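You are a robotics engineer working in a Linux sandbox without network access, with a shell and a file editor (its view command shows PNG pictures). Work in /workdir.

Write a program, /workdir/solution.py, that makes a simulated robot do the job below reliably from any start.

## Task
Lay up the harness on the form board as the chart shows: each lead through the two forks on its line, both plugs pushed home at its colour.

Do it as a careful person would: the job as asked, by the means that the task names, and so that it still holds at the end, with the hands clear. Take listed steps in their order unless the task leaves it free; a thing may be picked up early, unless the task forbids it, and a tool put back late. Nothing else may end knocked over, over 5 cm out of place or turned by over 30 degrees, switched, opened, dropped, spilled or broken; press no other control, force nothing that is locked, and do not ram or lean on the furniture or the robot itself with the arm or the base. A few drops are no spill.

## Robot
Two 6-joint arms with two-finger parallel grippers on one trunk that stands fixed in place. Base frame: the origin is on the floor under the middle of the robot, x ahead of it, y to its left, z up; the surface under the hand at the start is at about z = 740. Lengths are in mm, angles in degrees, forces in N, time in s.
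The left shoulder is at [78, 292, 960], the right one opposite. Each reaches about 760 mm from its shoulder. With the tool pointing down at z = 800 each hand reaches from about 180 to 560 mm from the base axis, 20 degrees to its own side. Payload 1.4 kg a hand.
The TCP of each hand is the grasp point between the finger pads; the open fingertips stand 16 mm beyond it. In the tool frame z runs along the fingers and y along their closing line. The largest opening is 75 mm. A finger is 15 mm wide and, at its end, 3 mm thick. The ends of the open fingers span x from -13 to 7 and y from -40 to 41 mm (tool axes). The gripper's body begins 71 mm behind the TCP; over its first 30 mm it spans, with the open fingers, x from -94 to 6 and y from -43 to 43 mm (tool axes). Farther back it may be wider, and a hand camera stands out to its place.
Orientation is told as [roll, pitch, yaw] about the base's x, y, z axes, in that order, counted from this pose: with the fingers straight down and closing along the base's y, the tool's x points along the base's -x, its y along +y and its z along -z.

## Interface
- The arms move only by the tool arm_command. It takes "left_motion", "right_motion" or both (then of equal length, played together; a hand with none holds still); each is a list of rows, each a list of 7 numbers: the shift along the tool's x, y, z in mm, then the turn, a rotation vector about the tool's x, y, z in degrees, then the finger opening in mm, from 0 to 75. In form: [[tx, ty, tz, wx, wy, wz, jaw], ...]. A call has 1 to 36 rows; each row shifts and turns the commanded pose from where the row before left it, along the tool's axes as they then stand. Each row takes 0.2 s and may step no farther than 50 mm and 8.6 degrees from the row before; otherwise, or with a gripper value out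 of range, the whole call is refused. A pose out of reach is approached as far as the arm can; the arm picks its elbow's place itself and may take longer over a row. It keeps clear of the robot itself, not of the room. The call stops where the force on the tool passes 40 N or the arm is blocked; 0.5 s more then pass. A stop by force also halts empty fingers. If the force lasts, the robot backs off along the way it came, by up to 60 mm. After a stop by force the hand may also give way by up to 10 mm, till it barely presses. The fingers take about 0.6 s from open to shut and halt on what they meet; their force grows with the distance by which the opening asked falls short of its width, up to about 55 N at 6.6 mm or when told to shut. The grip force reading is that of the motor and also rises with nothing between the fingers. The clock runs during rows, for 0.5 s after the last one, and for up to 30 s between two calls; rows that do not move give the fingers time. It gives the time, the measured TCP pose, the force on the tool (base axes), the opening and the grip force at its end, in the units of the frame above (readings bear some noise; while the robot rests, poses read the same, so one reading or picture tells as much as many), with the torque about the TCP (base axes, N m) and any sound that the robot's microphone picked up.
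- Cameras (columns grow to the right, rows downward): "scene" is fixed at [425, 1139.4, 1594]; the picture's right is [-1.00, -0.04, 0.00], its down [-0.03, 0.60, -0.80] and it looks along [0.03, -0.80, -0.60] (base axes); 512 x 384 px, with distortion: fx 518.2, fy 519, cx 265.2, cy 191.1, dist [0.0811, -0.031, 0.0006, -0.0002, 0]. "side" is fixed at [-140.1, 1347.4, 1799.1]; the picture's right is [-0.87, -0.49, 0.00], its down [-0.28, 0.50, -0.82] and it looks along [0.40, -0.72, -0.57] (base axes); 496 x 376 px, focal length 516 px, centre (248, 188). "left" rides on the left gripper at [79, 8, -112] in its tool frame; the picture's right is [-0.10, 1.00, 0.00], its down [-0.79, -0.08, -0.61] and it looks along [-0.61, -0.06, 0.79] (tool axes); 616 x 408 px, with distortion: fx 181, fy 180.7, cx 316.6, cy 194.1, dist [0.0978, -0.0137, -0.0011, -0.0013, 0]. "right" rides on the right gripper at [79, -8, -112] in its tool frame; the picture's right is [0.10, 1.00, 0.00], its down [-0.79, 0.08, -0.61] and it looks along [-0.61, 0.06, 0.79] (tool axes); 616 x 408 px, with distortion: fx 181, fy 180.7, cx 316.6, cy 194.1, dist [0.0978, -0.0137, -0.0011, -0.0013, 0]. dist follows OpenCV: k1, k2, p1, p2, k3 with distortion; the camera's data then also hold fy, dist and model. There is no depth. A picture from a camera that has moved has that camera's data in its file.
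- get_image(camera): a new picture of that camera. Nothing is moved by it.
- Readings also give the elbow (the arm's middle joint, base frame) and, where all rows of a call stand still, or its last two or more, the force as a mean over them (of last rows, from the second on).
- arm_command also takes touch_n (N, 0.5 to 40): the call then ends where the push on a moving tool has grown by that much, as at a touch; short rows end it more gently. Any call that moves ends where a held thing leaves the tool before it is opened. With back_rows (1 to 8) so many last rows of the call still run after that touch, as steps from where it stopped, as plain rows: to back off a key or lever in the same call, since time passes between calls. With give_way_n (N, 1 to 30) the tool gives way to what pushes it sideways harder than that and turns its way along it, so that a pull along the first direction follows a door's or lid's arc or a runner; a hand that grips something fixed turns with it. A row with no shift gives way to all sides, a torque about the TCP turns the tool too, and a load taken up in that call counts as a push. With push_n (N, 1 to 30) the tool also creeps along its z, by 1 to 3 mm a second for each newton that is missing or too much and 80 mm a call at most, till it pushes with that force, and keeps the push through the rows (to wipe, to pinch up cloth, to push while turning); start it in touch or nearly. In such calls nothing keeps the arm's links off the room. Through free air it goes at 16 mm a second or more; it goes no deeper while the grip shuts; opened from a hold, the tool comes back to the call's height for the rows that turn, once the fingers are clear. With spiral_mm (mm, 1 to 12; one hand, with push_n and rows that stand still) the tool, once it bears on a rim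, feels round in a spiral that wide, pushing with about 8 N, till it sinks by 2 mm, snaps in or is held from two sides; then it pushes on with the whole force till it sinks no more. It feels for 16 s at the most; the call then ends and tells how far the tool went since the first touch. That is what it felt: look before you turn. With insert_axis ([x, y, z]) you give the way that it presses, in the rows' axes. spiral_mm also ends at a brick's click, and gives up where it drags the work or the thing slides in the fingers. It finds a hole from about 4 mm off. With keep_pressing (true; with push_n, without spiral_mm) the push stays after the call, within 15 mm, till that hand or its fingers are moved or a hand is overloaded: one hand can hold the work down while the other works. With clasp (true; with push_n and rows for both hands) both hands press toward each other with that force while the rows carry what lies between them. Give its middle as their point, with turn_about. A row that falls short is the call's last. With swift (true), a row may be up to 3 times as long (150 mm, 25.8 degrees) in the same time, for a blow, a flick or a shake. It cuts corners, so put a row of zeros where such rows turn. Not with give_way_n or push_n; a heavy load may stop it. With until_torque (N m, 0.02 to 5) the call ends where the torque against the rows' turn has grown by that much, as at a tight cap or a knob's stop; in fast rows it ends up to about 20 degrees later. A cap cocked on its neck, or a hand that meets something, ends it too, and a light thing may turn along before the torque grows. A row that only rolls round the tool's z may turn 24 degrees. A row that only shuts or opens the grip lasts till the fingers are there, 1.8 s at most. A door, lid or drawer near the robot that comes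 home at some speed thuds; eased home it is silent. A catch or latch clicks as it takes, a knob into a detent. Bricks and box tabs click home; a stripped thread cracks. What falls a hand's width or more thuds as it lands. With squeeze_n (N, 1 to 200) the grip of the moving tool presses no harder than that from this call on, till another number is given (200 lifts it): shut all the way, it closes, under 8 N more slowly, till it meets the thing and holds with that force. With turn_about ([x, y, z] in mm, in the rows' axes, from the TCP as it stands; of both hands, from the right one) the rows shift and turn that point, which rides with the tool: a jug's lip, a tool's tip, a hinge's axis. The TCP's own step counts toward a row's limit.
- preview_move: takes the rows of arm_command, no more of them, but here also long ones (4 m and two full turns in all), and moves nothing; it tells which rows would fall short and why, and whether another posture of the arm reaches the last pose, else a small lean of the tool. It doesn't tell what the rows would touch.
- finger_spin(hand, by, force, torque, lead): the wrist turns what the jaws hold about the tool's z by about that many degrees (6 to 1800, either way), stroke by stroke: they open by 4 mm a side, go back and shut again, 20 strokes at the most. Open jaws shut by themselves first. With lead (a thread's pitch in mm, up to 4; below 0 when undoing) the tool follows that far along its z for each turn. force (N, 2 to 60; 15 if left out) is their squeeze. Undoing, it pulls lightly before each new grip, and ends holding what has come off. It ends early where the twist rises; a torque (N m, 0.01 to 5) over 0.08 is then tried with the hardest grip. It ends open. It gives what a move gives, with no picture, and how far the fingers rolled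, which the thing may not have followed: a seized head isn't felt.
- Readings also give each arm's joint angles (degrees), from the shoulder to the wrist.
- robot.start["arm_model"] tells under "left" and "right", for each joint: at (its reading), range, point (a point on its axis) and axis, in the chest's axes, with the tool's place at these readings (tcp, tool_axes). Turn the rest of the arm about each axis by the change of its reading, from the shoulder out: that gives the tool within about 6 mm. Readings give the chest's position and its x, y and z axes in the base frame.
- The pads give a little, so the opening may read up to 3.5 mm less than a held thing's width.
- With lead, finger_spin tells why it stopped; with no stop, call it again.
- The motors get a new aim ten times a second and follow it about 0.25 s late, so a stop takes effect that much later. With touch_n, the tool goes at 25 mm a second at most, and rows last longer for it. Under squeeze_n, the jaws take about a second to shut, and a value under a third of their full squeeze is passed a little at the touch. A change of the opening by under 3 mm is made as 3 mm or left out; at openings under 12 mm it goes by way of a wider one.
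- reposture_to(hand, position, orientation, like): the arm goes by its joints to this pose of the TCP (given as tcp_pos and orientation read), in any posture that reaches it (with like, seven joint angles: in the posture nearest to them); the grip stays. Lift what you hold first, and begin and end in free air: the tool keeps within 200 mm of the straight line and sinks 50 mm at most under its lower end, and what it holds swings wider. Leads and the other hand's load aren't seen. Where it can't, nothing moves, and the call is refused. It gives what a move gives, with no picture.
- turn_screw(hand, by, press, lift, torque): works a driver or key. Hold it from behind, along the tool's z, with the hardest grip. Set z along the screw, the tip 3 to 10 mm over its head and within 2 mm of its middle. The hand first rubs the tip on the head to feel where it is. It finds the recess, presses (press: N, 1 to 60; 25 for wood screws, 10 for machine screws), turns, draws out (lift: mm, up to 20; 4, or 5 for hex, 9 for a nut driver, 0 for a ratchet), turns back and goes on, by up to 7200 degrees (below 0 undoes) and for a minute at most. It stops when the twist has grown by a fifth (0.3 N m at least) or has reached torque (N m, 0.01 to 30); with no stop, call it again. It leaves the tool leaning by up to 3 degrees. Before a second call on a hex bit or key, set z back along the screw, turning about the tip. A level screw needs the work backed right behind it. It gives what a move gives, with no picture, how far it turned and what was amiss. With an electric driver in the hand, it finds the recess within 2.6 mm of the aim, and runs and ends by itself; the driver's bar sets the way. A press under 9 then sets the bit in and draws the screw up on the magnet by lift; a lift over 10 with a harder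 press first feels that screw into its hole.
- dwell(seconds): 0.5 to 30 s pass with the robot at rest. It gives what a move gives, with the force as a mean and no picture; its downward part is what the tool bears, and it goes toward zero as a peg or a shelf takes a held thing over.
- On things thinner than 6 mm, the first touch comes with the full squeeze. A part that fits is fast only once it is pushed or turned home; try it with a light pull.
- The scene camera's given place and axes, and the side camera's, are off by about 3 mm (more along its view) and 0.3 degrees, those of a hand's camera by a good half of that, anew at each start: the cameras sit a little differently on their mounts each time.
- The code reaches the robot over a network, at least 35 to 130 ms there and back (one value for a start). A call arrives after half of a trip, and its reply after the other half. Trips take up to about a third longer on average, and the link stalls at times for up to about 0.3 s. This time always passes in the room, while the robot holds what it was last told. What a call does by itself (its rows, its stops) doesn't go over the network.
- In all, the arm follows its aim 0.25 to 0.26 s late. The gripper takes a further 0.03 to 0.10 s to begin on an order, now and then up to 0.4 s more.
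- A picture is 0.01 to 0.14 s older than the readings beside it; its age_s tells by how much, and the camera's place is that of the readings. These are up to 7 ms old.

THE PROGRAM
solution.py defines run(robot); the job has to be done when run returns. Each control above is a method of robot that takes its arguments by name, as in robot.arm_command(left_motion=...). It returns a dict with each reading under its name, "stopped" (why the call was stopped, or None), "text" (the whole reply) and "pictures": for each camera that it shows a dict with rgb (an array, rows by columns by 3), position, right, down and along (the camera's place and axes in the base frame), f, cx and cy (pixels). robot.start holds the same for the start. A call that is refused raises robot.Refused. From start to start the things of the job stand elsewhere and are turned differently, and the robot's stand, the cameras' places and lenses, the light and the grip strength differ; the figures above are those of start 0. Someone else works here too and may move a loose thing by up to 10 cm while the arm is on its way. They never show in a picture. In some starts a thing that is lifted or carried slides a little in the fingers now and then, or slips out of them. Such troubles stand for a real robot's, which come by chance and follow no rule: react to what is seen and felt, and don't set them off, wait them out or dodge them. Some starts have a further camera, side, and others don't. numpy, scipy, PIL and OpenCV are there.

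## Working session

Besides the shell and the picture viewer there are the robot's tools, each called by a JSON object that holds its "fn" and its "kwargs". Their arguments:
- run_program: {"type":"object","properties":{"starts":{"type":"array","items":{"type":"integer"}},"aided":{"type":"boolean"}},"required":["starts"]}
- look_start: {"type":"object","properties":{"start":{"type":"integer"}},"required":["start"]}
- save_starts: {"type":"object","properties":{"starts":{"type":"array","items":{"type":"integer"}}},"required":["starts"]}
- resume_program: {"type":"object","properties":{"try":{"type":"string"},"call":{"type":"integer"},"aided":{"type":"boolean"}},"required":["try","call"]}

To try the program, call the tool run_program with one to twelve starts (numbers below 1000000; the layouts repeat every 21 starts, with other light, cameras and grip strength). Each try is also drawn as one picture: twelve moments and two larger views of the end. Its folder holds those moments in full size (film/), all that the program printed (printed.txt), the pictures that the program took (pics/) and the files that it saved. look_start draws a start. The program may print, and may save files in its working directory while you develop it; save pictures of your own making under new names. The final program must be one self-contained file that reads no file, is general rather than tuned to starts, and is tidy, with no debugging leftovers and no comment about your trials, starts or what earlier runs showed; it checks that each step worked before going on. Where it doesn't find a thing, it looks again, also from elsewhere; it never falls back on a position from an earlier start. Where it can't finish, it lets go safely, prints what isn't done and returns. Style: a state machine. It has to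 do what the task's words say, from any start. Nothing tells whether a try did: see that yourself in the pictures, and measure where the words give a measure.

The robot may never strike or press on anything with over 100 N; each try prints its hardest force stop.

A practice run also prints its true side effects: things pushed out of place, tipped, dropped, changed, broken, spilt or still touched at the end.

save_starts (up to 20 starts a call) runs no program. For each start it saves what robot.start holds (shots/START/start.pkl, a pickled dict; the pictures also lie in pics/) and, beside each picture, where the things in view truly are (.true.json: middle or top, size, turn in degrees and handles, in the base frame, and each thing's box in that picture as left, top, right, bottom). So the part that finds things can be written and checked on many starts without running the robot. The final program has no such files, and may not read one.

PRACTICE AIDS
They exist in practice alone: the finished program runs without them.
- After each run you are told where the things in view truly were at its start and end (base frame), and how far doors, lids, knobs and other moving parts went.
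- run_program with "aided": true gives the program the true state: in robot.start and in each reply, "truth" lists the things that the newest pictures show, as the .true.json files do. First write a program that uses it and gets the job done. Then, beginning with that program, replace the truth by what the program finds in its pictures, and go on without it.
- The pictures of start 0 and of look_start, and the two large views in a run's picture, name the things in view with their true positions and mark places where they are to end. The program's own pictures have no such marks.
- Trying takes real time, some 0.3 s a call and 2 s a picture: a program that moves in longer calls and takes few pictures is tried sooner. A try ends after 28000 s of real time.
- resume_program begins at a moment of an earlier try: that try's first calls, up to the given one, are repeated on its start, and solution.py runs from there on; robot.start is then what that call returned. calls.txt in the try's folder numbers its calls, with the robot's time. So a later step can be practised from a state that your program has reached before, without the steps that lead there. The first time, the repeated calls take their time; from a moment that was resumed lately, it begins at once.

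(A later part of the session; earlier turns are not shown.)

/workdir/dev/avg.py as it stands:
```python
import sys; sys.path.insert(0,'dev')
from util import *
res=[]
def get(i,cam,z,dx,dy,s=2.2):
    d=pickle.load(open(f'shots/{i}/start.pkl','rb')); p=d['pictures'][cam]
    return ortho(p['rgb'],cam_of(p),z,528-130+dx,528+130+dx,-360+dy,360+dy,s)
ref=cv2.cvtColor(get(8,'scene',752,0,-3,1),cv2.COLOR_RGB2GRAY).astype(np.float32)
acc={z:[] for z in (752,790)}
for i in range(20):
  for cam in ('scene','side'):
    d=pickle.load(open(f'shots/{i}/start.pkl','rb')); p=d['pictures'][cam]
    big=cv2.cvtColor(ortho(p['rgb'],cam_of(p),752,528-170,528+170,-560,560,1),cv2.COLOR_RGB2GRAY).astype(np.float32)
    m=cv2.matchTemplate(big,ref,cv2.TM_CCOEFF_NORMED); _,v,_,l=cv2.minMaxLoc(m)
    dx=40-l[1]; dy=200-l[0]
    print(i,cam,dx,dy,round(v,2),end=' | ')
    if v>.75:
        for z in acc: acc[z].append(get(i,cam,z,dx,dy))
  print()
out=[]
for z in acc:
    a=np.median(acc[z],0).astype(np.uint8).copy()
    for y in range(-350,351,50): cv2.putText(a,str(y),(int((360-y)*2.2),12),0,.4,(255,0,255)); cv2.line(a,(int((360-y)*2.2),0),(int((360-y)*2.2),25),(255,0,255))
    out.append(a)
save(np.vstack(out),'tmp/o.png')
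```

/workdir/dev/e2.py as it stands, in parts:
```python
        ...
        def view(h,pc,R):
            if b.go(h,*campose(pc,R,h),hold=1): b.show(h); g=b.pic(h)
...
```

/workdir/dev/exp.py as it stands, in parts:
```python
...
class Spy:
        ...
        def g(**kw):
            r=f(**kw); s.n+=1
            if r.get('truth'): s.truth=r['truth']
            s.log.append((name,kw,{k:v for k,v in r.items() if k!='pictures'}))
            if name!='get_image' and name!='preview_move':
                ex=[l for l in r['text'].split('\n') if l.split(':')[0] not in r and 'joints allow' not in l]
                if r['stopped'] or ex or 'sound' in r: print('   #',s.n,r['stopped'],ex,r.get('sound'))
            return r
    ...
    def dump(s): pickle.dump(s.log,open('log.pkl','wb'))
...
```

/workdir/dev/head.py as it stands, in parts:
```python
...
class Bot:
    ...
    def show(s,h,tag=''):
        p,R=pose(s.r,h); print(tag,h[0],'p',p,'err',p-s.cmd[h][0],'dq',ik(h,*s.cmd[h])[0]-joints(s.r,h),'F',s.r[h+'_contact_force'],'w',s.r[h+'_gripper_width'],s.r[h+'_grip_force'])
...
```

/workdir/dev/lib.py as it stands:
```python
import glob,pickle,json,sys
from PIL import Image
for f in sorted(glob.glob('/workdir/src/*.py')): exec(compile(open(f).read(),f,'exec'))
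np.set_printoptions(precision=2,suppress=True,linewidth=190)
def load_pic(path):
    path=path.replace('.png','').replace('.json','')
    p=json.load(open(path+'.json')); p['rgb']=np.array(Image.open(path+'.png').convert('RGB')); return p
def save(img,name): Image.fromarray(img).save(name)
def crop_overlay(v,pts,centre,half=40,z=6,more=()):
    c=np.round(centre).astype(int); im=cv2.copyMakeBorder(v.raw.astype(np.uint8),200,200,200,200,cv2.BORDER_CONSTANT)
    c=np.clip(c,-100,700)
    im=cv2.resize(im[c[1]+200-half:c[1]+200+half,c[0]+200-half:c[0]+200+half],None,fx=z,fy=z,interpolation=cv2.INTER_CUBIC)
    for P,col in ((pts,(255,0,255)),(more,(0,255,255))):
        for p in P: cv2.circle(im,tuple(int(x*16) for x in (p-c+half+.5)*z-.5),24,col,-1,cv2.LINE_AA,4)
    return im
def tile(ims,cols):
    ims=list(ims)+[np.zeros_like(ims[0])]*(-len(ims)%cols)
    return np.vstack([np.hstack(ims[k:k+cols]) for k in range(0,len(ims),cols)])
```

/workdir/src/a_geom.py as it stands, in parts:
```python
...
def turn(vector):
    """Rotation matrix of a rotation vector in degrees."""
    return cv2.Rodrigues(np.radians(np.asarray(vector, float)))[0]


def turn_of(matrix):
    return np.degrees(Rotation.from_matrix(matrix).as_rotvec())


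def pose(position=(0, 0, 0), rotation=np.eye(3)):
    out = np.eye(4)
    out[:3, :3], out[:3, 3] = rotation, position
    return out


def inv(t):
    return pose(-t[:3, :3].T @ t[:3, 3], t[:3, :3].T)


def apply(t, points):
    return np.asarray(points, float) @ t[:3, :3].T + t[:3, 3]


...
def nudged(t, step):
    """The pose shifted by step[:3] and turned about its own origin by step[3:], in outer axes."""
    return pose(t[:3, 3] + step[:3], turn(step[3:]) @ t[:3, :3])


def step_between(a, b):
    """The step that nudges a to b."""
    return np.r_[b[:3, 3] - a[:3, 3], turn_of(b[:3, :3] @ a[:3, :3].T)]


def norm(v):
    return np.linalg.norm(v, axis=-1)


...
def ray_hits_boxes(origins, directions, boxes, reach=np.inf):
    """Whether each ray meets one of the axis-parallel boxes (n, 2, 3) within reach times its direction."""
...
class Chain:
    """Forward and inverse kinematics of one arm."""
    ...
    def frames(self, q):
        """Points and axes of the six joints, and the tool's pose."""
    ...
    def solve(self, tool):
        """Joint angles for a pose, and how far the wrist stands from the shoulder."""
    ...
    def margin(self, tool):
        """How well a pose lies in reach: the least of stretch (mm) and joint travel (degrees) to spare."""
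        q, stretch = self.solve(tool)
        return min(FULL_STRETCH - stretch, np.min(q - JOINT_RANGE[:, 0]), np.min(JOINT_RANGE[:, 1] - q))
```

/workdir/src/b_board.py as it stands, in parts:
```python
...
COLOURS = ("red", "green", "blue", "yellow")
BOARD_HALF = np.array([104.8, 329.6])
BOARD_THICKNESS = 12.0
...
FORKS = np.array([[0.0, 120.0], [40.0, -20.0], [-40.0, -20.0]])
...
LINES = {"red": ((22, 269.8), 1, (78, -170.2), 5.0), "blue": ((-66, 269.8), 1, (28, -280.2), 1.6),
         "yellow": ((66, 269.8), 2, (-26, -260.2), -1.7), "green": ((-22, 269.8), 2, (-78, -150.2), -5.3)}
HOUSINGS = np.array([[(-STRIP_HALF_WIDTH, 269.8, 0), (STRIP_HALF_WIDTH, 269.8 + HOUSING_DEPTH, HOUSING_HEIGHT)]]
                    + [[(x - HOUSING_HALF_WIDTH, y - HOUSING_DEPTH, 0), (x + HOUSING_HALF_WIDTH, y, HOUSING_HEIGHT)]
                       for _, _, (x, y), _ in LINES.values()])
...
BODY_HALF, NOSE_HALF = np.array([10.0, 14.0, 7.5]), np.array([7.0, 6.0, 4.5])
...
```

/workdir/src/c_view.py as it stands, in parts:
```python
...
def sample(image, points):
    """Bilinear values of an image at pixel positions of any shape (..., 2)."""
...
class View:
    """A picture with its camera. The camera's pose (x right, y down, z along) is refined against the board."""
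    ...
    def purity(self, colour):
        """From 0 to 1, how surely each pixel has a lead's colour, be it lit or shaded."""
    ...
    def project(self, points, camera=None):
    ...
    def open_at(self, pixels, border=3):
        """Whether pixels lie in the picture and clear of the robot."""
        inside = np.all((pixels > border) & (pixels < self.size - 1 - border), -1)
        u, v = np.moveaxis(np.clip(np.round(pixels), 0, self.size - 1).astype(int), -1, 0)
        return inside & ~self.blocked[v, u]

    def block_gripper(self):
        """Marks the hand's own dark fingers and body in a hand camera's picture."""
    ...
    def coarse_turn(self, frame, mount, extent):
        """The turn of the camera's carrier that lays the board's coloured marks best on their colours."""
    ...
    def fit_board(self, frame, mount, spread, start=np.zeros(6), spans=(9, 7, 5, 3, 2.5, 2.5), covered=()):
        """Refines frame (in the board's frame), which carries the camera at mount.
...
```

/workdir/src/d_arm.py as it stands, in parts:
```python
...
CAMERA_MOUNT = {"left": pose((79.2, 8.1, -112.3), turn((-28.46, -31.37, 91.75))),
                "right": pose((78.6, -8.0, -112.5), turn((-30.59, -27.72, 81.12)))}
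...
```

```bash
cd /workdir && D=$(ls -d runs/* | tail -1); head -22 $D/printed.txt | cut -c1-200
```

```text
plug (194, 213) [-0.26 -0.7   0.    0.14  0.32  0.18] 0.93
before (190, 225) [23.63 -0.73 11.68] [415.57 421.36 747.45] 0.87
before (197, 236) [23.56 -0.   10.7 ] [415.58 421.35 747.44] 0.89
before (175, 207) [19.64  1.09 10.73] [415.09 424.01 747.45] 0.91
shut l tool [411.2  408.63 758.  ] dq [-0.53  1.23 -0.57 -0.45  0.9  -0.12] F [-0.7 -1.6  1.2] w 7.0 t 24.4
shut (175, 214) fit-pred [2.74 3.99 0.64 4.89 0.02 0.96] 0.93 fit c [417.38 429.74 747.92] ([417.0, 431.0, 748.0], -6.0, 91, [740.0, 756.0]) w 7.0
up (214, 230) fit-pred [-0.03  0.01 -0.75  0.84 -1.22 -0.2 ] 0.96 fit c [411.15 430.84 849.94] ([411.0, 432.0, 850.0], -6.0, 91, [843.0, 858.0]) w 7.0
over (210, 233) fit-pred [ 0.45 -0.93 -1.27 -2.97 -1.62  0.12] 0.96 fit c [548.45 274.47 871.71] ([548.0, 276.0, 873.0], 0.0, 85, [864.0, 883.0]) w 7.0
front (160, 168) fit-pred [-0.03  0.36  0.14  0.44  0.44  0.86] 0.83 fit c [554.31 279.53 778.8 ] ([554.0, 280.0, 780.0], 0.0, 87, [772.0, 789.0]) w 7.0
CALL 28 [ 0.03  1.   -0.06 19.41  0.97 -0.01  0.23  1.72  0.23 -0.06 -0.97 12.94]
4 [-0.26 -3.8  -0.64]
   2 [ 0.03  1.48 -0.94] [ 1.7 -2.5  0.1] [ 0.23  0.23 -0.23] 7.0 [552.0, 298.0, 773.0] -2.0 88
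   4 [ 0.11  1.9  -0.97] [ 0.6 -3.8 -0.3] [ 0.25  0.19 -0.19] 7.0 [552.0, 298.0, 773.0] -2.0 88
   6 [-0.12  2.26 -1.  ] [ 0.8 -5.2 -0.3] [ 0.29  0.16 -0.2 ] 7.0 [552.0, 299.0, 773.0] -2.0 88
   9 [-0.34  5.6  -0.75] [ 1.4 -9.  -0.7] [0.93 0.06 0.01] 7.0 [551.0, 302.0, 773.0] -1.0 88
   12 [-0.31  6.25 -0.69] [  0.5 -12.2  -1.6] [ 1.03  0.08 -0.1 ] 7.0 [551.0, 303.0, 773.0] -2.0 88
   16 [-0.28  6.99 -0.7 ] [  1.7 -14.3  -0.5] [ 1.1   0.04 -0.09] 7.0 [551.0, 303.0, 773.0] -2.0 89
   20 [-0.29  7.45 -0.63] [  0.2 -18.1  -1. ] [ 1.13  0.07 -0.08] 7.0 [551.0, 304.0, 773.0] -2.0 88
   24 [ 0.1  13.41  4.28] [  1.  -22.1  -3. ] [4.22 0.   0.27] 7.0 [552.0, 308.0, 773.0] -1.0 88
   # 63 stopped in row 5 (left hand): the arm was blocked; the commanded pose is now the measured one [] None
   28 [-0.41 10.98 -3.43] [-1.5 -2.5  1.3] [-1.22  0.16  0.54] 7.0 [552.0, 308.0, 772.0] -1.0 90
{'name': 'red plug', 'centre': [552.0, 307.0, 773.0], 'size': [20.0, 15.0, 48.0], 'yaw': -1.0, 'tilt': 88, 'foot_top_z': [764.0, 781.0]}
```

View /workdir/runs/013_start0/film.png

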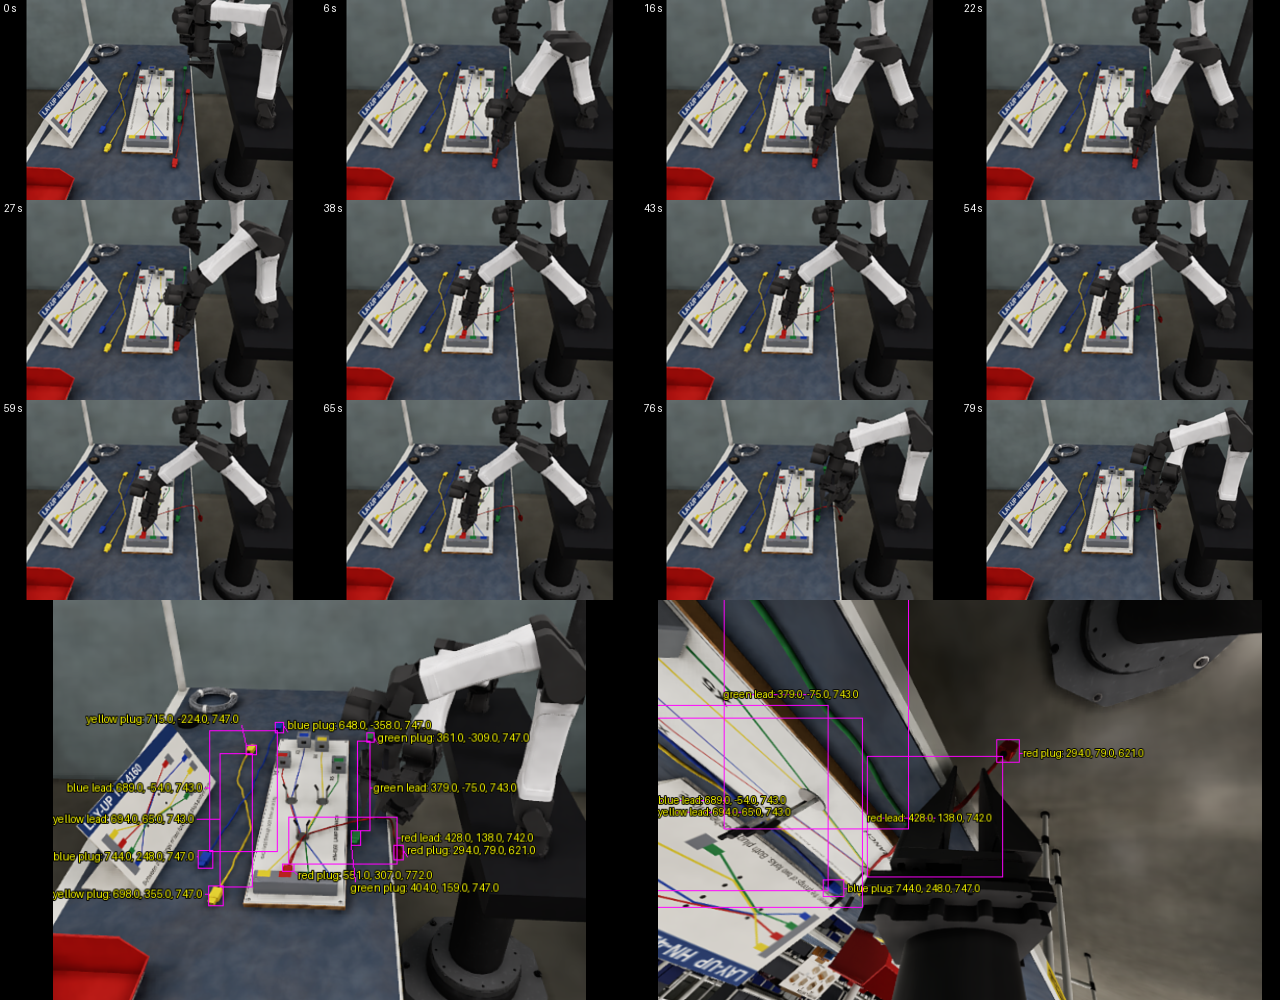

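```bash
cd /workdir && cat > tmp/t.py <<'E'
exec(open('dev/lib.py').read())
# fork geometry: overlay a model in two views
import itertools
v=View(load_pic('runs/008_start0/pics/006_right')); 
ims=[]
for name in ('runs/008_start0/pics/006_right','runs/013_start0/pics/'+sorted(__import__('os').listdir('runs/013_start0/pics'))[-1].split('.')[0],'runs/009_start0/pics/003_left','runs/005_start0/pics/003_left'):
    side=name.split('_')[-1]
    v=View(load_pic(name)); v.block_gripper(); B=pose([530,50,752]); m=CAMERA_MOUNT[side]
    fr=inv(B)@v.camera@inv(m); s=np.zeros(6); s[3:]=v.coarse_turn(fr,m,6)
    st,C,f,n=v.fit_board(fr,m,[8,8,8,4,4,4],s); v.camera=nudged(fr,st)@m; print(name,f,n,v.camera[:3,3])
    for F in FORKS:
        xs=np.arange(-40,40,.4); zs=np.arange(80,-10,-.4)
        P=np.stack(np.broadcast_arrays(F[0]+xs[None],F[1],zs[:,None]),-1)
        im=sample(v.raw,v.project(P)).astype(np.uint8).copy()
        for x in range(-40,40,10): cv2.line(im,(int((x+40)/.4),0),(int((x+40)/.4),8),(255,0,255))
        for z in range(0,80,10): cv2.line(im,(0,int((80-z)/.4)),(14,int((80-z)/.4)),(255,0,255)); cv2.putText(im,str(z),(15,int((80-z)/.4)+4),0,.35,(255,0,255))
        ims.append(im)
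save(tile(ims,6),'tmp/o.png')
E
python3 tmp/t.py; ls runs/004_start0/pics/*.png | wc -l
```

```text
runs/008_start0/pics/006_right 231 255 [-261.25 -151.32  239.24]
runs/013_start0/pics/088_right 107 166 [-302.48  -47.96   98.85]
runs/009_start0/pics/003_left 139 149 [-98.87 444.38 221.1 ]
runs/005_start0/pics/003_left 145 157 [-122.48  192.05  232.74]
23
```

View /workdir/tmp/o.png

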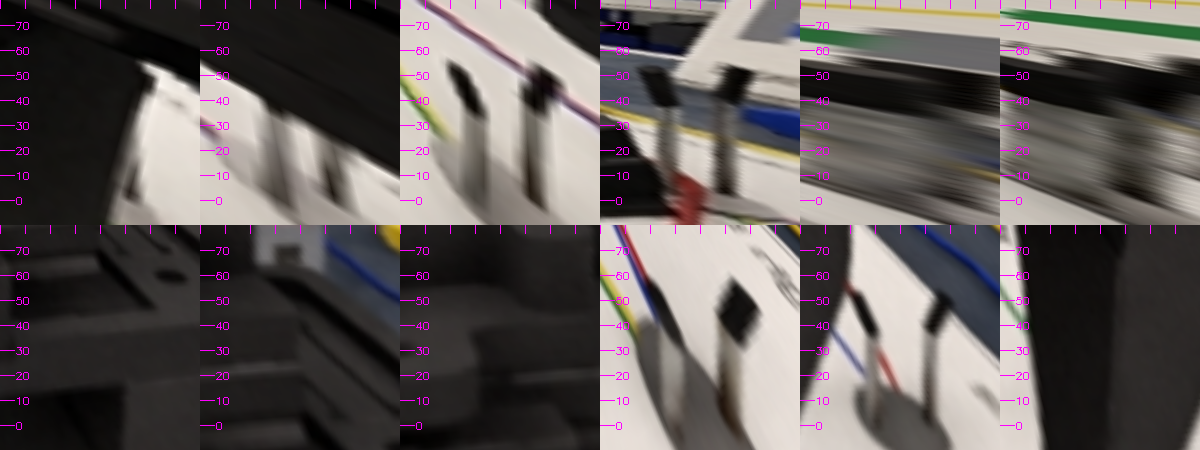

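```bash
cd /workdir && cat > src/e_plan.py <<'E'
# ---------------------------------------------------------------- grips, reach and clearance

FINGERTIP, FINGER_EDGE, BOOT_WIDTH = 16.0, 5.5, 7.0
FORK_HEIGHT = 55.0
OBSTACLES = np.vstack([HOUSINGS, [[(-BOARD_HALF[0], -BOARD_HALF[1], -40), (BOARD_HALF[0], BOARD_HALF[1], 0)]],
                       [[(x - 21, y - 5, 0), (x + 21, y + 5, FORK_HEIGHT)] for x, y in FORKS]])


def hand_spheres(opening):
    """Centres (tool frame) and radii that outline the fingers, the gripper's body, its camera and its motor."""
    spheres = []
    for z in (16, 11, 5, -3, -12, -22, -33, -44, -55, -66):
        thickness = np.interp(-z, (-16, 12, 41, 66), (3, 8.5, 21, 28))
        for x, y in itertools.product(np.linspace(z - 22, FINGER_EDGE, 2 + (16 - z) // 12), (1, 0, -1)):
            spheres.append((x, y * (opening / 2 + thickness), z, 0))
    spheres += [(x, y, -79, 8) for x in np.linspace(-86, -2, 6) for y in np.linspace(-37, 37, 5)]
    spheres += [(86, 0, -120, 38), (35, 0, -135, 25), (-44, 0, -125, 42)]
    spheres = np.array(spheres, float)
    return spheres[:, :3], spheres[:, 3]


HAND_CENTRES, HAND_RADII = hand_spheres(14)


def boot_grip(roll, tilt):
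    """The tool's pose in the plug's frame: fingers shut on the round boot, their straight edge behind the body."""
    lean = np.radians([abs(roll), tilt])
    rotation = turn(roll * Y) @ turn(-tilt * X) @ np.array([[0, 1, 0], [1, 0, 0], [0, 0, -1.0]])
    beyond = (BODY_HALF[2] - 1 - (BOOT_WIDTH / 2 + 3) * np.sin(lean[0])) / np.cos(lean[0]) - 6 * abs(np.sin(lean[1]))
    edge = np.array([0, -BODY_HALF[1] - (BODY_HALF[2] if tilt > 0 else beyond) * abs(np.tan(lean[1])), 0])
    return pose(edge - rotation @ [FINGER_EDGE, 0, FINGERTIP - max(beyond, 3.5)], rotation)


def clearance(chain, board, tool):
    """How far the hand and wrist keep from the board's fittings and the table; the fingertips may come closer."""
    joints = chain.frames(chain.solve(tool)[0])[0]
    centres = apply(inv(board), np.vstack([apply(tool, HAND_CENTRES), joints[3:5], (joints[2] + 2 * joints[3]) / 3]))
    gaps = np.maximum(OBSTACLES[:, 0] - centres[:, None], centres[:, None] - OBSTACLES[:, 1])
    distance = norm(np.maximum(gaps, 0)) + np.minimum(gaps.max(2), 0)
    lying = centres[:, 2] + BOARD_THICKNESS + 0 * distance[:, 0]
    tips = np.r_[HAND_CENTRES[:, 2] > 0, False, False, False]
    on_board = gaps[:, len(HOUSINGS), :2].max(1) < -4
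    distance[tips & on_board, len(HOUSINGS)] += 8
    lying[tips] += 8
    return float(np.min(np.minimum(distance.min(1), lying) - np.r_[HAND_RADII, 50, 45, 40]))
E
cat > tmp/t.py <<'E'
exec(open('dev/lib.py').read())
def truth(i):
    T={}
    for f in glob.glob(f'shots/{i}/pics/*.true.json'):
        d=json.load(open(f))
        for t in (d['things'] if isinstance(d,dict) else d):
            T[(t['name'],tuple(t.get('centre',t.get('top'))))]=t
    return T
def tplug(t):
    R=turn(t['yaw']*Z); return pose(np.array(t['centre'])+[0,0,.5]-2*R[:,1],R)
if __name__=='__main__':
  ch={'l':Chain([60,300,960],-1),'r':Chain([60,-300,960],1)}
  print(list(truth(0).keys()))
  import os
  sh=json.load(open('tmp/shifts.json')) if os.path.exists('tmp/shifts.json') else None
  print(sh)
E
python3 tmp/t.py; cp tmp/t.py dev/tr.py; python3 dev/avg.py
```

```text
[('red lead', (383.0, 181.0, 743.0)), ('red plug', (416.0, 424.0, 747.0)), ('red plug', (350.0, -61.0, 747.0)), ('blue lead', (689.0, -54.0, 743.0)), ('blue plug', (744.0, 248.0, 747.0)), ('blue plug', (648.0, -358.0, 747.0)), ('yellow lead', (694.0, 65.0, 743.0)), ('yellow plug', (698.0, 355.0, 747.0)), ('yellow plug', (715.0, -224.0, 747.0)), ('green lead', (379.0, -75.0, 743.0)), ('green plug', (396.0, 160.0, 747.0)), ('green plug', (361.0, -309.0, 747.0))]
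None
0 scene 3 49 0.86 | 0 side 2 46 0.77 | 
1 scene -2 48 0.91 | 1 side -2 49 0.54 | 
2 scene 6 48 0.89 | 2 side 6 45 0.7 | 
3 scene -6 -96 0.9 | 3 side 0 -110 0.9 | 
4 scene -2 -61 0.91 | 4 side -2 -52 0.87 | 
5 scene 7 -94 0.95 | 5 side -2 -102 0.81 | 
6 scene 1 -4 0.76 | 6 side 1 -3 0.96 | 
7 scene 4 41 0.75 | 7 side 1 53 0.75 | 
8 scene 0 -3 1.0 | 8 side 9 2 0.53 | 
9 scene 4 -17 0.88 | 9 side -3 -9 0.89 | 
10 scene 16 -9 0.86 | 10 side 5 -3 0.73 | 
11 scene -5 2 0.62 | 11 side 0 -11 0.84 | 
12 scene -3 4 0.9 | 12 side -3 1 0.95 | 
13 scene 5 0 0.71 | 13 side -1 3 0.86 | 
14 scene 6 0 0.88 | 14 side 0 -5 0.88 | 
15 scene -1 -95 0.88 | 15 side 4 -109 0.87 | 
16 scene 0 -15 0.87 | 16 side 4 139 0.5 | 
17 scene 17 36 0.63 | 17 side -7 48 0.94 | 
18 scene 2 -99 0.88 | 18 side 0 -105 0.95 | 
19 scene 3 -13 0.87 | 19 side 0 -12 0.84 | 
```

```bash
cd /workdir && cat > src/f_find.py <<'E'
# ---------------------------------------------------------------- finding the board and the plugs

TABLE_HEIGHT = 740.0


def plan_grid(x_range, y_range, z, cell):
    xs, ys = np.arange(*x_range, cell), np.arange(*y_range, cell)
    return np.stack(np.broadcast_arrays(xs[:, None], ys[None], z), -1).astype(float)


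def find_board(view):
    """The board's pose as a view shows it, and how many of its marks fit; None where it doesn't show."""
    cell, half = 4.0, (65, 95)
    grid = plan_grid((100, 1000), (-800, 800), TABLE_HEIGHT + BOARD_THICKNESS, cell)
    pixels = view.project(grid)
    plan = np.where(view.open_at(pixels), np.minimum(sample(view.maps["white"], pixels), 0.8), 0.3).astype(np.float32)
    local = plan_grid(*[(-h * cell, (h + 0.5) * cell) for h in half], 0, cell)
    guesses = []
    for yaw in range(-24, 25, 3):
        beyond = (np.abs(local @ turn(yaw * Z))[..., :2] - BOARD_HALF).max(-1)
        inside, outside = (beyond < 0) & (beyond > -30), (beyond > 0) & (beyond < 24)
        pattern = (inside / inside.sum() - outside / outside.sum()).astype(np.float32)
        _, score, _, (j, i) = cv2.minMaxLoc(cv2.matchTemplate(plan, pattern, cv2.TM_CCORR))
        guesses.append((score, pose(grid[i + half[0], j + half[1]], turn(yaw * Z))))
    guess = max(guesses, key=lambda g: g[0])[1]
    state, _, fitting, shown = view.fit_board(np.eye(4), inv(guess) @ view.camera, (12, 12, 5, 0.3, 0.3, 2),
                                              spans=(5, 4, 3, 2.5, 2))
    if fitting < max(50, 0.4 * shown):
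        return None
    return guess @ inv(nudged(np.eye(4), state)), fitting


def rest_height(points):
    """Height of the surface (board frame) under points: the board or the table."""
    return np.where(np.all(np.abs(points[..., :2]) < BOARD_HALF, -1), 0.0, -BOARD_THICKNESS)


def plug_probes():
    """Points in a lying plug's frame that should show its colour, and points around it that should not."""
    inside = [(x, y, z) for x in (-7, 0, 7) for y in (-11, -4, 4, 11) for z in (-3, 6)]
    inside += [(x, y, 1) for x in (-4, 4) for y in (17, 23)] * 3 + [(0, y, -3) for y in (-28, -34, -40)]
    outside = [(x, y, 0) for x in (-17, 17) for y in (-12, -4, 4, 12)] + [(x, 32, 0) for x in (-6, 0, 6)]
    outside += [(x, y, 0) for x in (-1, 1) for x, y in ((13 * x, 23), (9 * x, -21), (9 * x, -27))] + [(0, -19, 0)] * 2
    return np.array(inside, float), np.array(outside, float)


PROBES_INSIDE, PROBES_OUTSIDE = plug_probes()


def find_plugs(view, board, colour):
    """Plugs of a colour that lie on the table or the board: pairs of a worth up to 1 and a pose, best first."""
    cell = 2.5
    grid = plan_grid((-230, 380), (-700, 700), 0, cell)
    grid[..., 2] = rest_height(grid) + BODY_HALF[2]
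    pixels = view.project(apply(board, grid))
    plan = sample(view.purity(colour), pixels) * view.open_at(pixels, 1)
    bulk, around = cv2.blur(plan, (7, 7)), cv2.blur(plan, (33, 33))
    peaks = (bulk > 0.5) & (around < 0.45) & (bulk + 1e-3 >= cv2.dilate(bulk, np.ones((9, 9), np.uint8)))
    count, _, _, middles = cv2.connectedComponentsWithStats(cv2.dilate(peaks.astype(np.uint8), np.ones((3, 3), np.uint8)))
    eye, found = apply(inv(board), view.camera[:3, 3]), []
    turns = np.array([turn(yaw * Z) for yaw in range(0, 360, 10)])
    shifts = plan_grid((-12, 13), (-12, 13), 0, 3).reshape(-1, 3)
    ring = 42 * turns[::2, :, 0] - BODY_HALF[2] * Z
    for j, i in np.round(middles[1:count]).astype(int):
        middle = grid[i, j]
        if ray_hits_boxes(middle, (eye - middle)[None], HOUSINGS + [[2.0], [-2.0]], 1)[0]:
            continue
        on_paper = np.mean(sample(view.maps["white"], view.project(apply(board, middle + ring))) > 0.45) > 0.4
        if on_paper and np.any(np.abs(middle[:2]) > BOARD_HALF + 25):
            continue
        worth = 0
        for probes, sign in ((PROBES_INSIDE, 1), (PROBES_OUTSIDE, -1)):
            points = middle + shifts[:, None, None] + np.einsum("tij,pj->tpi", turns, probes)
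            worth = worth + sign * sample(view.purity(colour), view.project(apply(board, points))).mean(-1)
        s, t = np.unravel_index(worth.argmax(), worth.shape)
        place = middle + shifts[s]
        place[2] = rest_height(place) + BODY_HALF[2]
        found.append((float(worth[s, t]), board @ pose(place, turns[t])))
    kept = []
    for worth, plug in sorted(found, key=lambda f: -f[0]):
        if worth > 0.4 and all(norm(plug[:3, 3] - other[:3, 3]) > 30 for _, other in kept):
            kept.append((worth, plug))
    return kept
E
cat > tmp/t.py <<'E'
exec(open('dev/tr.py').read().split('if __name__')[0])
import time
boards={}
for i in range(20):
    st=pickle.load(open(f'shots/{i}/start.pkl','rb')); T=truth(i); s=f'{i:2d} '; Bs=[]
    for cam in ('scene','side'):
        v=View(st['pictures'][cam]); t0=time.time(); r=find_board(v)
        if r is None: s+=f'{cam} NONE | '; continue
        B,f=r; Bs.append(B[:3,3]); s+=f'{B[:3,3].round(0)} {turn_of(B[:3,:3])[2]:.1f} {f} '
        for c in COLOURS:
            P=[tplug(t) for k,t in T.items() if k[0]==c+' plug']; F=find_plugs(v,B,c); s+=c[0]+':'
            for w,p in F:
                d=[norm(p[:3,3]-q[:3,3]) for q in P]; k=np.argmin(d)
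                s+=(f'{w:.1f}'[1:]+('' if abs(step_between(P[k],p)[5])<25 else 'R') if d[k]<30 else f'X{w:.1f}{p[:2,3].round(0)}')
            s+=' '
        s+='| '
    boards[i]=np.mean(Bs,0).tolist(); print(s)
json.dump(boards,open('tmp/shifts.json','w')); print(time.time()-t0)
E
python3 tmp/t.py
```

```text
 0 [531.  58. 755.] 0.1 434 r:.8.8 g:.8.7 b:.8.6X0.5[687.  10.]X0.4[703.  69.] y:.8.6X0.4[671. 230.] | [530.  51. 753.] -0.0 340 r:.8.6X0.6[794. 665.] g:.7.7 b:.7R.6X0.4[680. -16.] y:.6R.5RX0.5[305. 632.]X0.4[309. 499.]X0.4[305. 542.] | 
 1 [527.  51. 753.] 0.3 336 r:.6R.6X0.4[854. 550.] g:.7.7 b:.7R.6RX0.5[ 659. -221.]X0.4[ 661. -172.]X0.4[ 661. -256.]X0.4[ 662. -334.] y:.8.7 | [525.  51. 755.] -0.1 267 r:.9 g:.9.9 b:.8.6 y:.7R.5R | 
 2 [534.  52. 751.] 0.1 428 r:.8.7R g:.9.9 b:.7.7 y:.7.6 | [533.  50. 753.] 0.0 259 r:.8.8 g:.8.8 b:.8.6X0.5[724.  43.]X0.5[ 731. -159.]X0.4[736. -83.]X0.4[733. -14.] y:.7.6X0.4[687. 401.]X0.4[685. 477.] | 
 3 [522. -95. 753.] 0.2 394 r:.8.7 g:.9.8 b:.9.7 y:.7R.7 | [ 530. -106.  754.] 0.3 372 r:.7.7RX0.4[754. 438.] g:.8.8 b:.9.8X0.4[ 694. -414.] y:.9.9X0.5[684.  15.]X0.5[ 712. -193.]X0.5[ 734. -233.]X0.4[682.  79.]X0.4[683. 126.]X0.4[674. 251.] | 
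 4 [527. -56. 748.] 0.1 422 r:.8 g:.9.8 b:.9.7 y:.8.6 | [531. -50. 756.] 0.1 389 r:.6.6R g:.7.7 b:.9.8 y:.9.8X0.5[762. -97.] | 
 5 [536. -92. 753.] -0.1 461 r:.9.8 g:.9.8 b:.9.9 y:.8.8X0.4[757.  52.] | [ 525. -101.  755.] -0.0 298 r:.9X0.5[793. 398.] g:.9.8 b:.8.8 y:.8.7 | 
 6 [526.  -4. 757.] 0.2 348 r:.8.7X0.4[347. 192.] g:.9.8 b:.8.8 y:.7.6RX0.5[736.  35.]X0.5[739. -50.]X0.5[735.  72.]X0.4[ 741. -110.] | [530.  -1. 753.] -0.1 346 r:.8.7 g:.9.8 b:.9.9 y:.8.8X0.5[745.  42.]X0.4[744. -14.]X0.4[748. -71.]X0.4[745.  80.]X0.4[743. 344.] | 
 7 [530.  47. 754.] -0.1 300 r:.9.8X0.6[799. 666.] g:.8.7R b:.7R.5X0.5[745.  25.]X0.4[730. 120.]X0.4[752. -63.] y:.7R.6 | [529.  59. 753.] 0.1 301 r:.8.7X0.6[791. 671.] g:.7R.7 b:.6.6RX0.5[744.  47.]X0.4[ 747. -141.]X0.4[729. 133.]X0.4[749. -78.] y:X0.6[304. 508.].6RX0.6[303. 649.].6X0.5[303. 544.]X0.5[303. 602.] | 
 8 [527.   3. 745.] 0.2 441 r:.9.8 g:.9.9 b:.9.9X0.6[907. 333.] y:.9.8 | [536.   5. 753.] 0.1 374 r:.9X0.5[800. 502.]X0.5[805. 614.] g:.8 b:.8.8 y:.8.7X0.5[751.  35.]X0.5[769. 151.]X0.5[741. -20.]X0.5[ 709. -219.]X0.4[ 726. -115.]X0.4[759. 108.]X0.4[732. -63.] | 
 9 [532. -12. 752.] -0.1 380 r:.9.8X0.5[800. 616.] g:.8 b:.8.6 y:.8.6X0.5[703. 270.]X0.5[698. 339.]X0.4[708.  91.]X0.4[707.  32.]X0.4[700. 213.] | [526.  -7. 752.] 0.0 378 r:.8 g:.9.9 b:.9.8 y:.8.6X0.5[697. 143.]X0.5[701.  -6.]X0.4[693. 319.]X0.4[706. -59.]X0.4[700.  40.]X0.4[706. -94.] | 
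10 [545.  -3. 752.] 0.5 424 r:.9.8X0.5[893. 425.]X0.5[845. 433.] g:.8.7 b:.8.7 y:.9.8X0.4[713. 239.]X0.4[711. 140.]X0.4[720. 363.] | [531.  -2. 757.] -0.1 325 r:.8R.8RX0.5[800. 501.] g:.9 b:.9.8 y:.7.7X0.4[704. 328.]X0.4[694. -13.] | 
11 [528.   2. 743.] -0.2 355 r:.0.9X0.6[797. 503.]X0.5[804. 625.] g:.6 b:.8.7X0.5[739.  21.] y:.8.8 | [529.  -4. 756.] -0.0 451 r:.9.9 g:.8.8 b:.9.8X0.4[746.  22.] y:.9.8 | 
12 [526.   8. 752.] -0.0 375 r:.9.9X0.5[791. 506.]X0.5[796. 627.] g:.8R.8 b:.8.7 y:.8.7 | [525.   2. 756.] 0.0 349 r:.8.8 g:.9.8 b:.9.8 y:.8.7X0.4[703. 346.] | 
13 scene NONE | [528.   1. 755.] 0.0 439 r:.8.7X0.5[792. 508.] g:.9.8 b:.9.7 y:.8.7 | 
14 [534.   2. 750.] 0.3 441 r:.9.8 g:.8.7 b:.8.7 y:.9.7 | [528.   0. 754.] -0.0 397 r:.9X0.5[796. 500.]X0.5[797. 623.].5 g:.9 b:.9.8 y:.8.7X0.5[759. -40.]X0.4[763.  31.] | 
15 [527. -94. 754.] 0.1 452 r:.8.8 g:.9.8 b:.9.8 y:.8.7 | [ 533. -100.  754.] 0.0 387 r:.9.8X0.5[786. 388.] g:.8.7R b:.8.6 y:.9.8X0.4[ 728. -226.]X0.4[ 720. -153.] | 
16 [530.  -5. 760.] 0.1 462 r:.9.8 g:.8.8 b:.9.8X0.7[ 895. -376.] y:.9.8X0.5[739.   5.]X0.4[743.  47.] | [530.   3. 757.] -0.0 240 r:.8.8X0.6[797. 626.] g:.8.7R b:.8.7 y:.7R.6RX0.4[738.  57.]X0.4[733. -38.]X0.4[745. 157.]X0.4[735. -83.]X0.4[743. 122.]X0.4[737.  -6.] | 
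17 [543.  45. 758.] 0.3 332 r:.9.8X0.6[806. 666.] g:.8.8 b:.7R.6 y:.7.7 | [522.  48. 754.] 0.2 392 r:.8.8 g:.9.8 b:.9.9 y:.8.6 | 
18 [531. -96. 751.] -0.0 395 r:.9X0.5[807. 529.] g:.8 b:.8.6 y:.9.8 | [ 528. -105.  753.] 0.1 398 r:.8.8 g:.8.8R b:.9.8 y:.8.7X0.4[ 695. -145.] | 
19 [531.  -3. 756.] 0.0 391 r:.9.8 g:.8.5 b:.8.6 y:.8.6 | [527.  -1. 756.] -0.0 406 r:.9.8X0.5[794. 621.] g:.8 b:.8.7 y:.7R.6R | 
0.3195381164550781
```

```bash
cd /workdir && cat > tmp/t.py <<'E'
exec(open('dev/tr.py').read().split('if __name__')[0])
sh=json.load(open('tmp/shifts.json')); ch={'l':Chain([60,300,960],-1),'r':Chain([60,-300,960],1)}
def ok(c,B,T,m=6): return c.margin(T)>m and clearance(c,B,T)>1.5
def sock(B,c,end):
    a,f,b,o=LINES[c]
    return B@(pose([a[0],a[1]-14,20]) if end==0 else pose([b[0],b[1]+14,20],turn(180*Z)))
for s in (50,0,-100):
    B=pose([530,s,752]); print('shift',s)
    for c in COLOURS:
        for end in (0,1):
            k=ch['lr'[end]]; S=sock(B,c,end); sg=-1 if end==0 else 1
            R=[r for r in range(-20,56,5) if all(ok(k,B,S@pose([0,-d,0])@boot_grip(sg*r,0)) for d in (0,25))]
            print('  ',c,end,R[0] if R else None,R[-1] if R else None,end='')
    print()
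for i in range(20):
    B=pose([530,50*round(sh[str(i)][1]/50),752]); T=truth(i); s=f'{i:2d} {B[1,3]:4.0f} '
    for c in COLOURS:
        P=sorted([tplug(t) for k,t in T.items() if k[0]==c+' plug'],key=lambda p:-p[1,3])
        for end,p in enumerate(P):
            k=ch['lr'[end]]; sg=-1 if end==0 else 1
            G=[(abs(r)+abs(t),r,t) for r in range(-20,61,5) for t in range(-30,31,10) if ok(k,B,p@boot_grip(sg*r,t))]
            R=[r for _,r,t in G if t==0]
            s+=f'{c[0]}{"AB"[end]} '+(f'{R[0]:3d}..{R[-1]:2d}' if R else (f'({min(G)[1]},{min(G)[2]})' if G else '   none'))+' | '
    print(s)
E
python3 tmp/t.py
```

```text
shift 50
   red 0 -5 55   red 1 25 40   green 0 -10 55   green 1 -5 55   blue 0 -20 55   blue 1 5 50   yellow 0 5 40   yellow 1 -10 30
shift 0
   red 0 0 55   red 1 20 40   green 0 -10 55   green 1 -10 55   blue 0 -15 55   blue 1 0 50   yellow 0 10 40   yellow 1 -10 30
shift -100
   red 0 5 55   red 1 10 40   green 0 -5 55   green 1 -20 55   blue 0 -10 55   blue 1 -5 50   yellow 0 15 40   yellow 1 -15 30
 0   50 rA -15..55 | rB -20..60 | gA -20..60 | gB -20..50 | bA  40..55 | bB  20..35 | yA  25..35 | yB  45..45 | 
 1   50 rA -20..50 | rB -20..60 | gA -20..60 | gB -20..50 | bA  25..40 | bB  20..40 | yA  60..60 | yB (45,10) | 
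 2   50 rA -20..50 | rB -20..60 | gA -20..60 | gB -20..50 | bA  25..50 | bB  40..60 | yA  30..60 | yB (35,30) | 
 3 -100 rA -20..50 | rB -20..60 | gA   0..60 | gB -20..-20 | bA  60..60 | bB  30..50 | yA  25..25 | yB (35,-20) | 
 4  -50 rA -20..50 | rB -20..60 | gA  -5..60 | gB -20..55 | bA (50,10) | bB  35..55 | yA  30..35 | yB  55..60 | 
 5 -100 rA -20..50 | rB -20..60 | gA   0..60 | gB -20..-5 | bA  50..55 | bB  30..50 | yA  35..60 | yB    none | 
 6    0 rA -20..40 | rB -20..60 | gA -15..60 | gB -20..50 | bA  35..55 | bB  25..50 | yA  40..60 | yB  55..55 | 
 7   50 rA    none | rB   0..60 | gA -20..60 | gB -20..45 | bA  35..50 | bB  45..60 | yA  50..60 | yB  40..50 | 
 8    0 rA -20..40 | rB -20..60 | gA -20..60 | gB -20..50 | bA  35..50 | bB  20..60 | yA  55..60 | yB  35..35 | 
 9    0 rA -20.. 0 | rB -20..60 | gA -20..60 | gB -20..45 | bA  25..40 | bB  15..35 | yA  30..35 | yB (35,10) | 
10    0 rA -20..45 | rB -20..60 | gA -20..60 | gB -20..55 | bA  35..55 | bB  35..55 | yA  30..60 | yB  40..50 | 
11    0 rA -20..55 | rB -20..60 | gA -15..60 | gB -20..55 | bA (55,10) | bB  40..55 | yA  20..35 | yB  35..50 | 
12    0 rA -20..-15 | rB -15..60 | gA -20..60 | gB -20..40 | bA  30..45 | bB  15..55 | yA  30..60 | yB (50,10) | 
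13    0 rA -20..55 | rB -20..60 | gA -15..60 | gB -20..50 | bA  45..60 | bB  35..55 | yA  15..60 | yB  45..50 | 
14    0 rA -20..50 | rB -20..60 | gA -10..60 | gB -20..55 | bA  25..45 | bB  15..35 | yA  55..60 | yB (55,10) | 
15 -100 rA -20..50 | rB -20..60 | gA   5..60 | gB -20..-20 | bA  50..50 | bB  25..60 | yA  35..40 | yB  35..55 | 
16    0 rA -20..50 | rB -20..60 | gA -15..60 | gB -20..55 | bA  35..55 | bB  25..45 | yA  45..60 | yB  50..50 | 
17   50 rA -20..40 | rB -20..60 | gA -20..60 | gB -20..50 | bA  60..60 | bB  35..55 | yA  30..60 | yB  50..50 | 
18 -100 rA -20..55 | rB -20..55 | gA   0..60 | gB (-10,-10) | bA    none | bB  25..60 | yA  15..60 | yB  35..40 | 
19    0 rA -20..-5 | rB -20..60 | gA -20..60 | gB -20..50 | bA  25..30 | bB  30..55 | yA  20..25 | yB  30..30 | 
```

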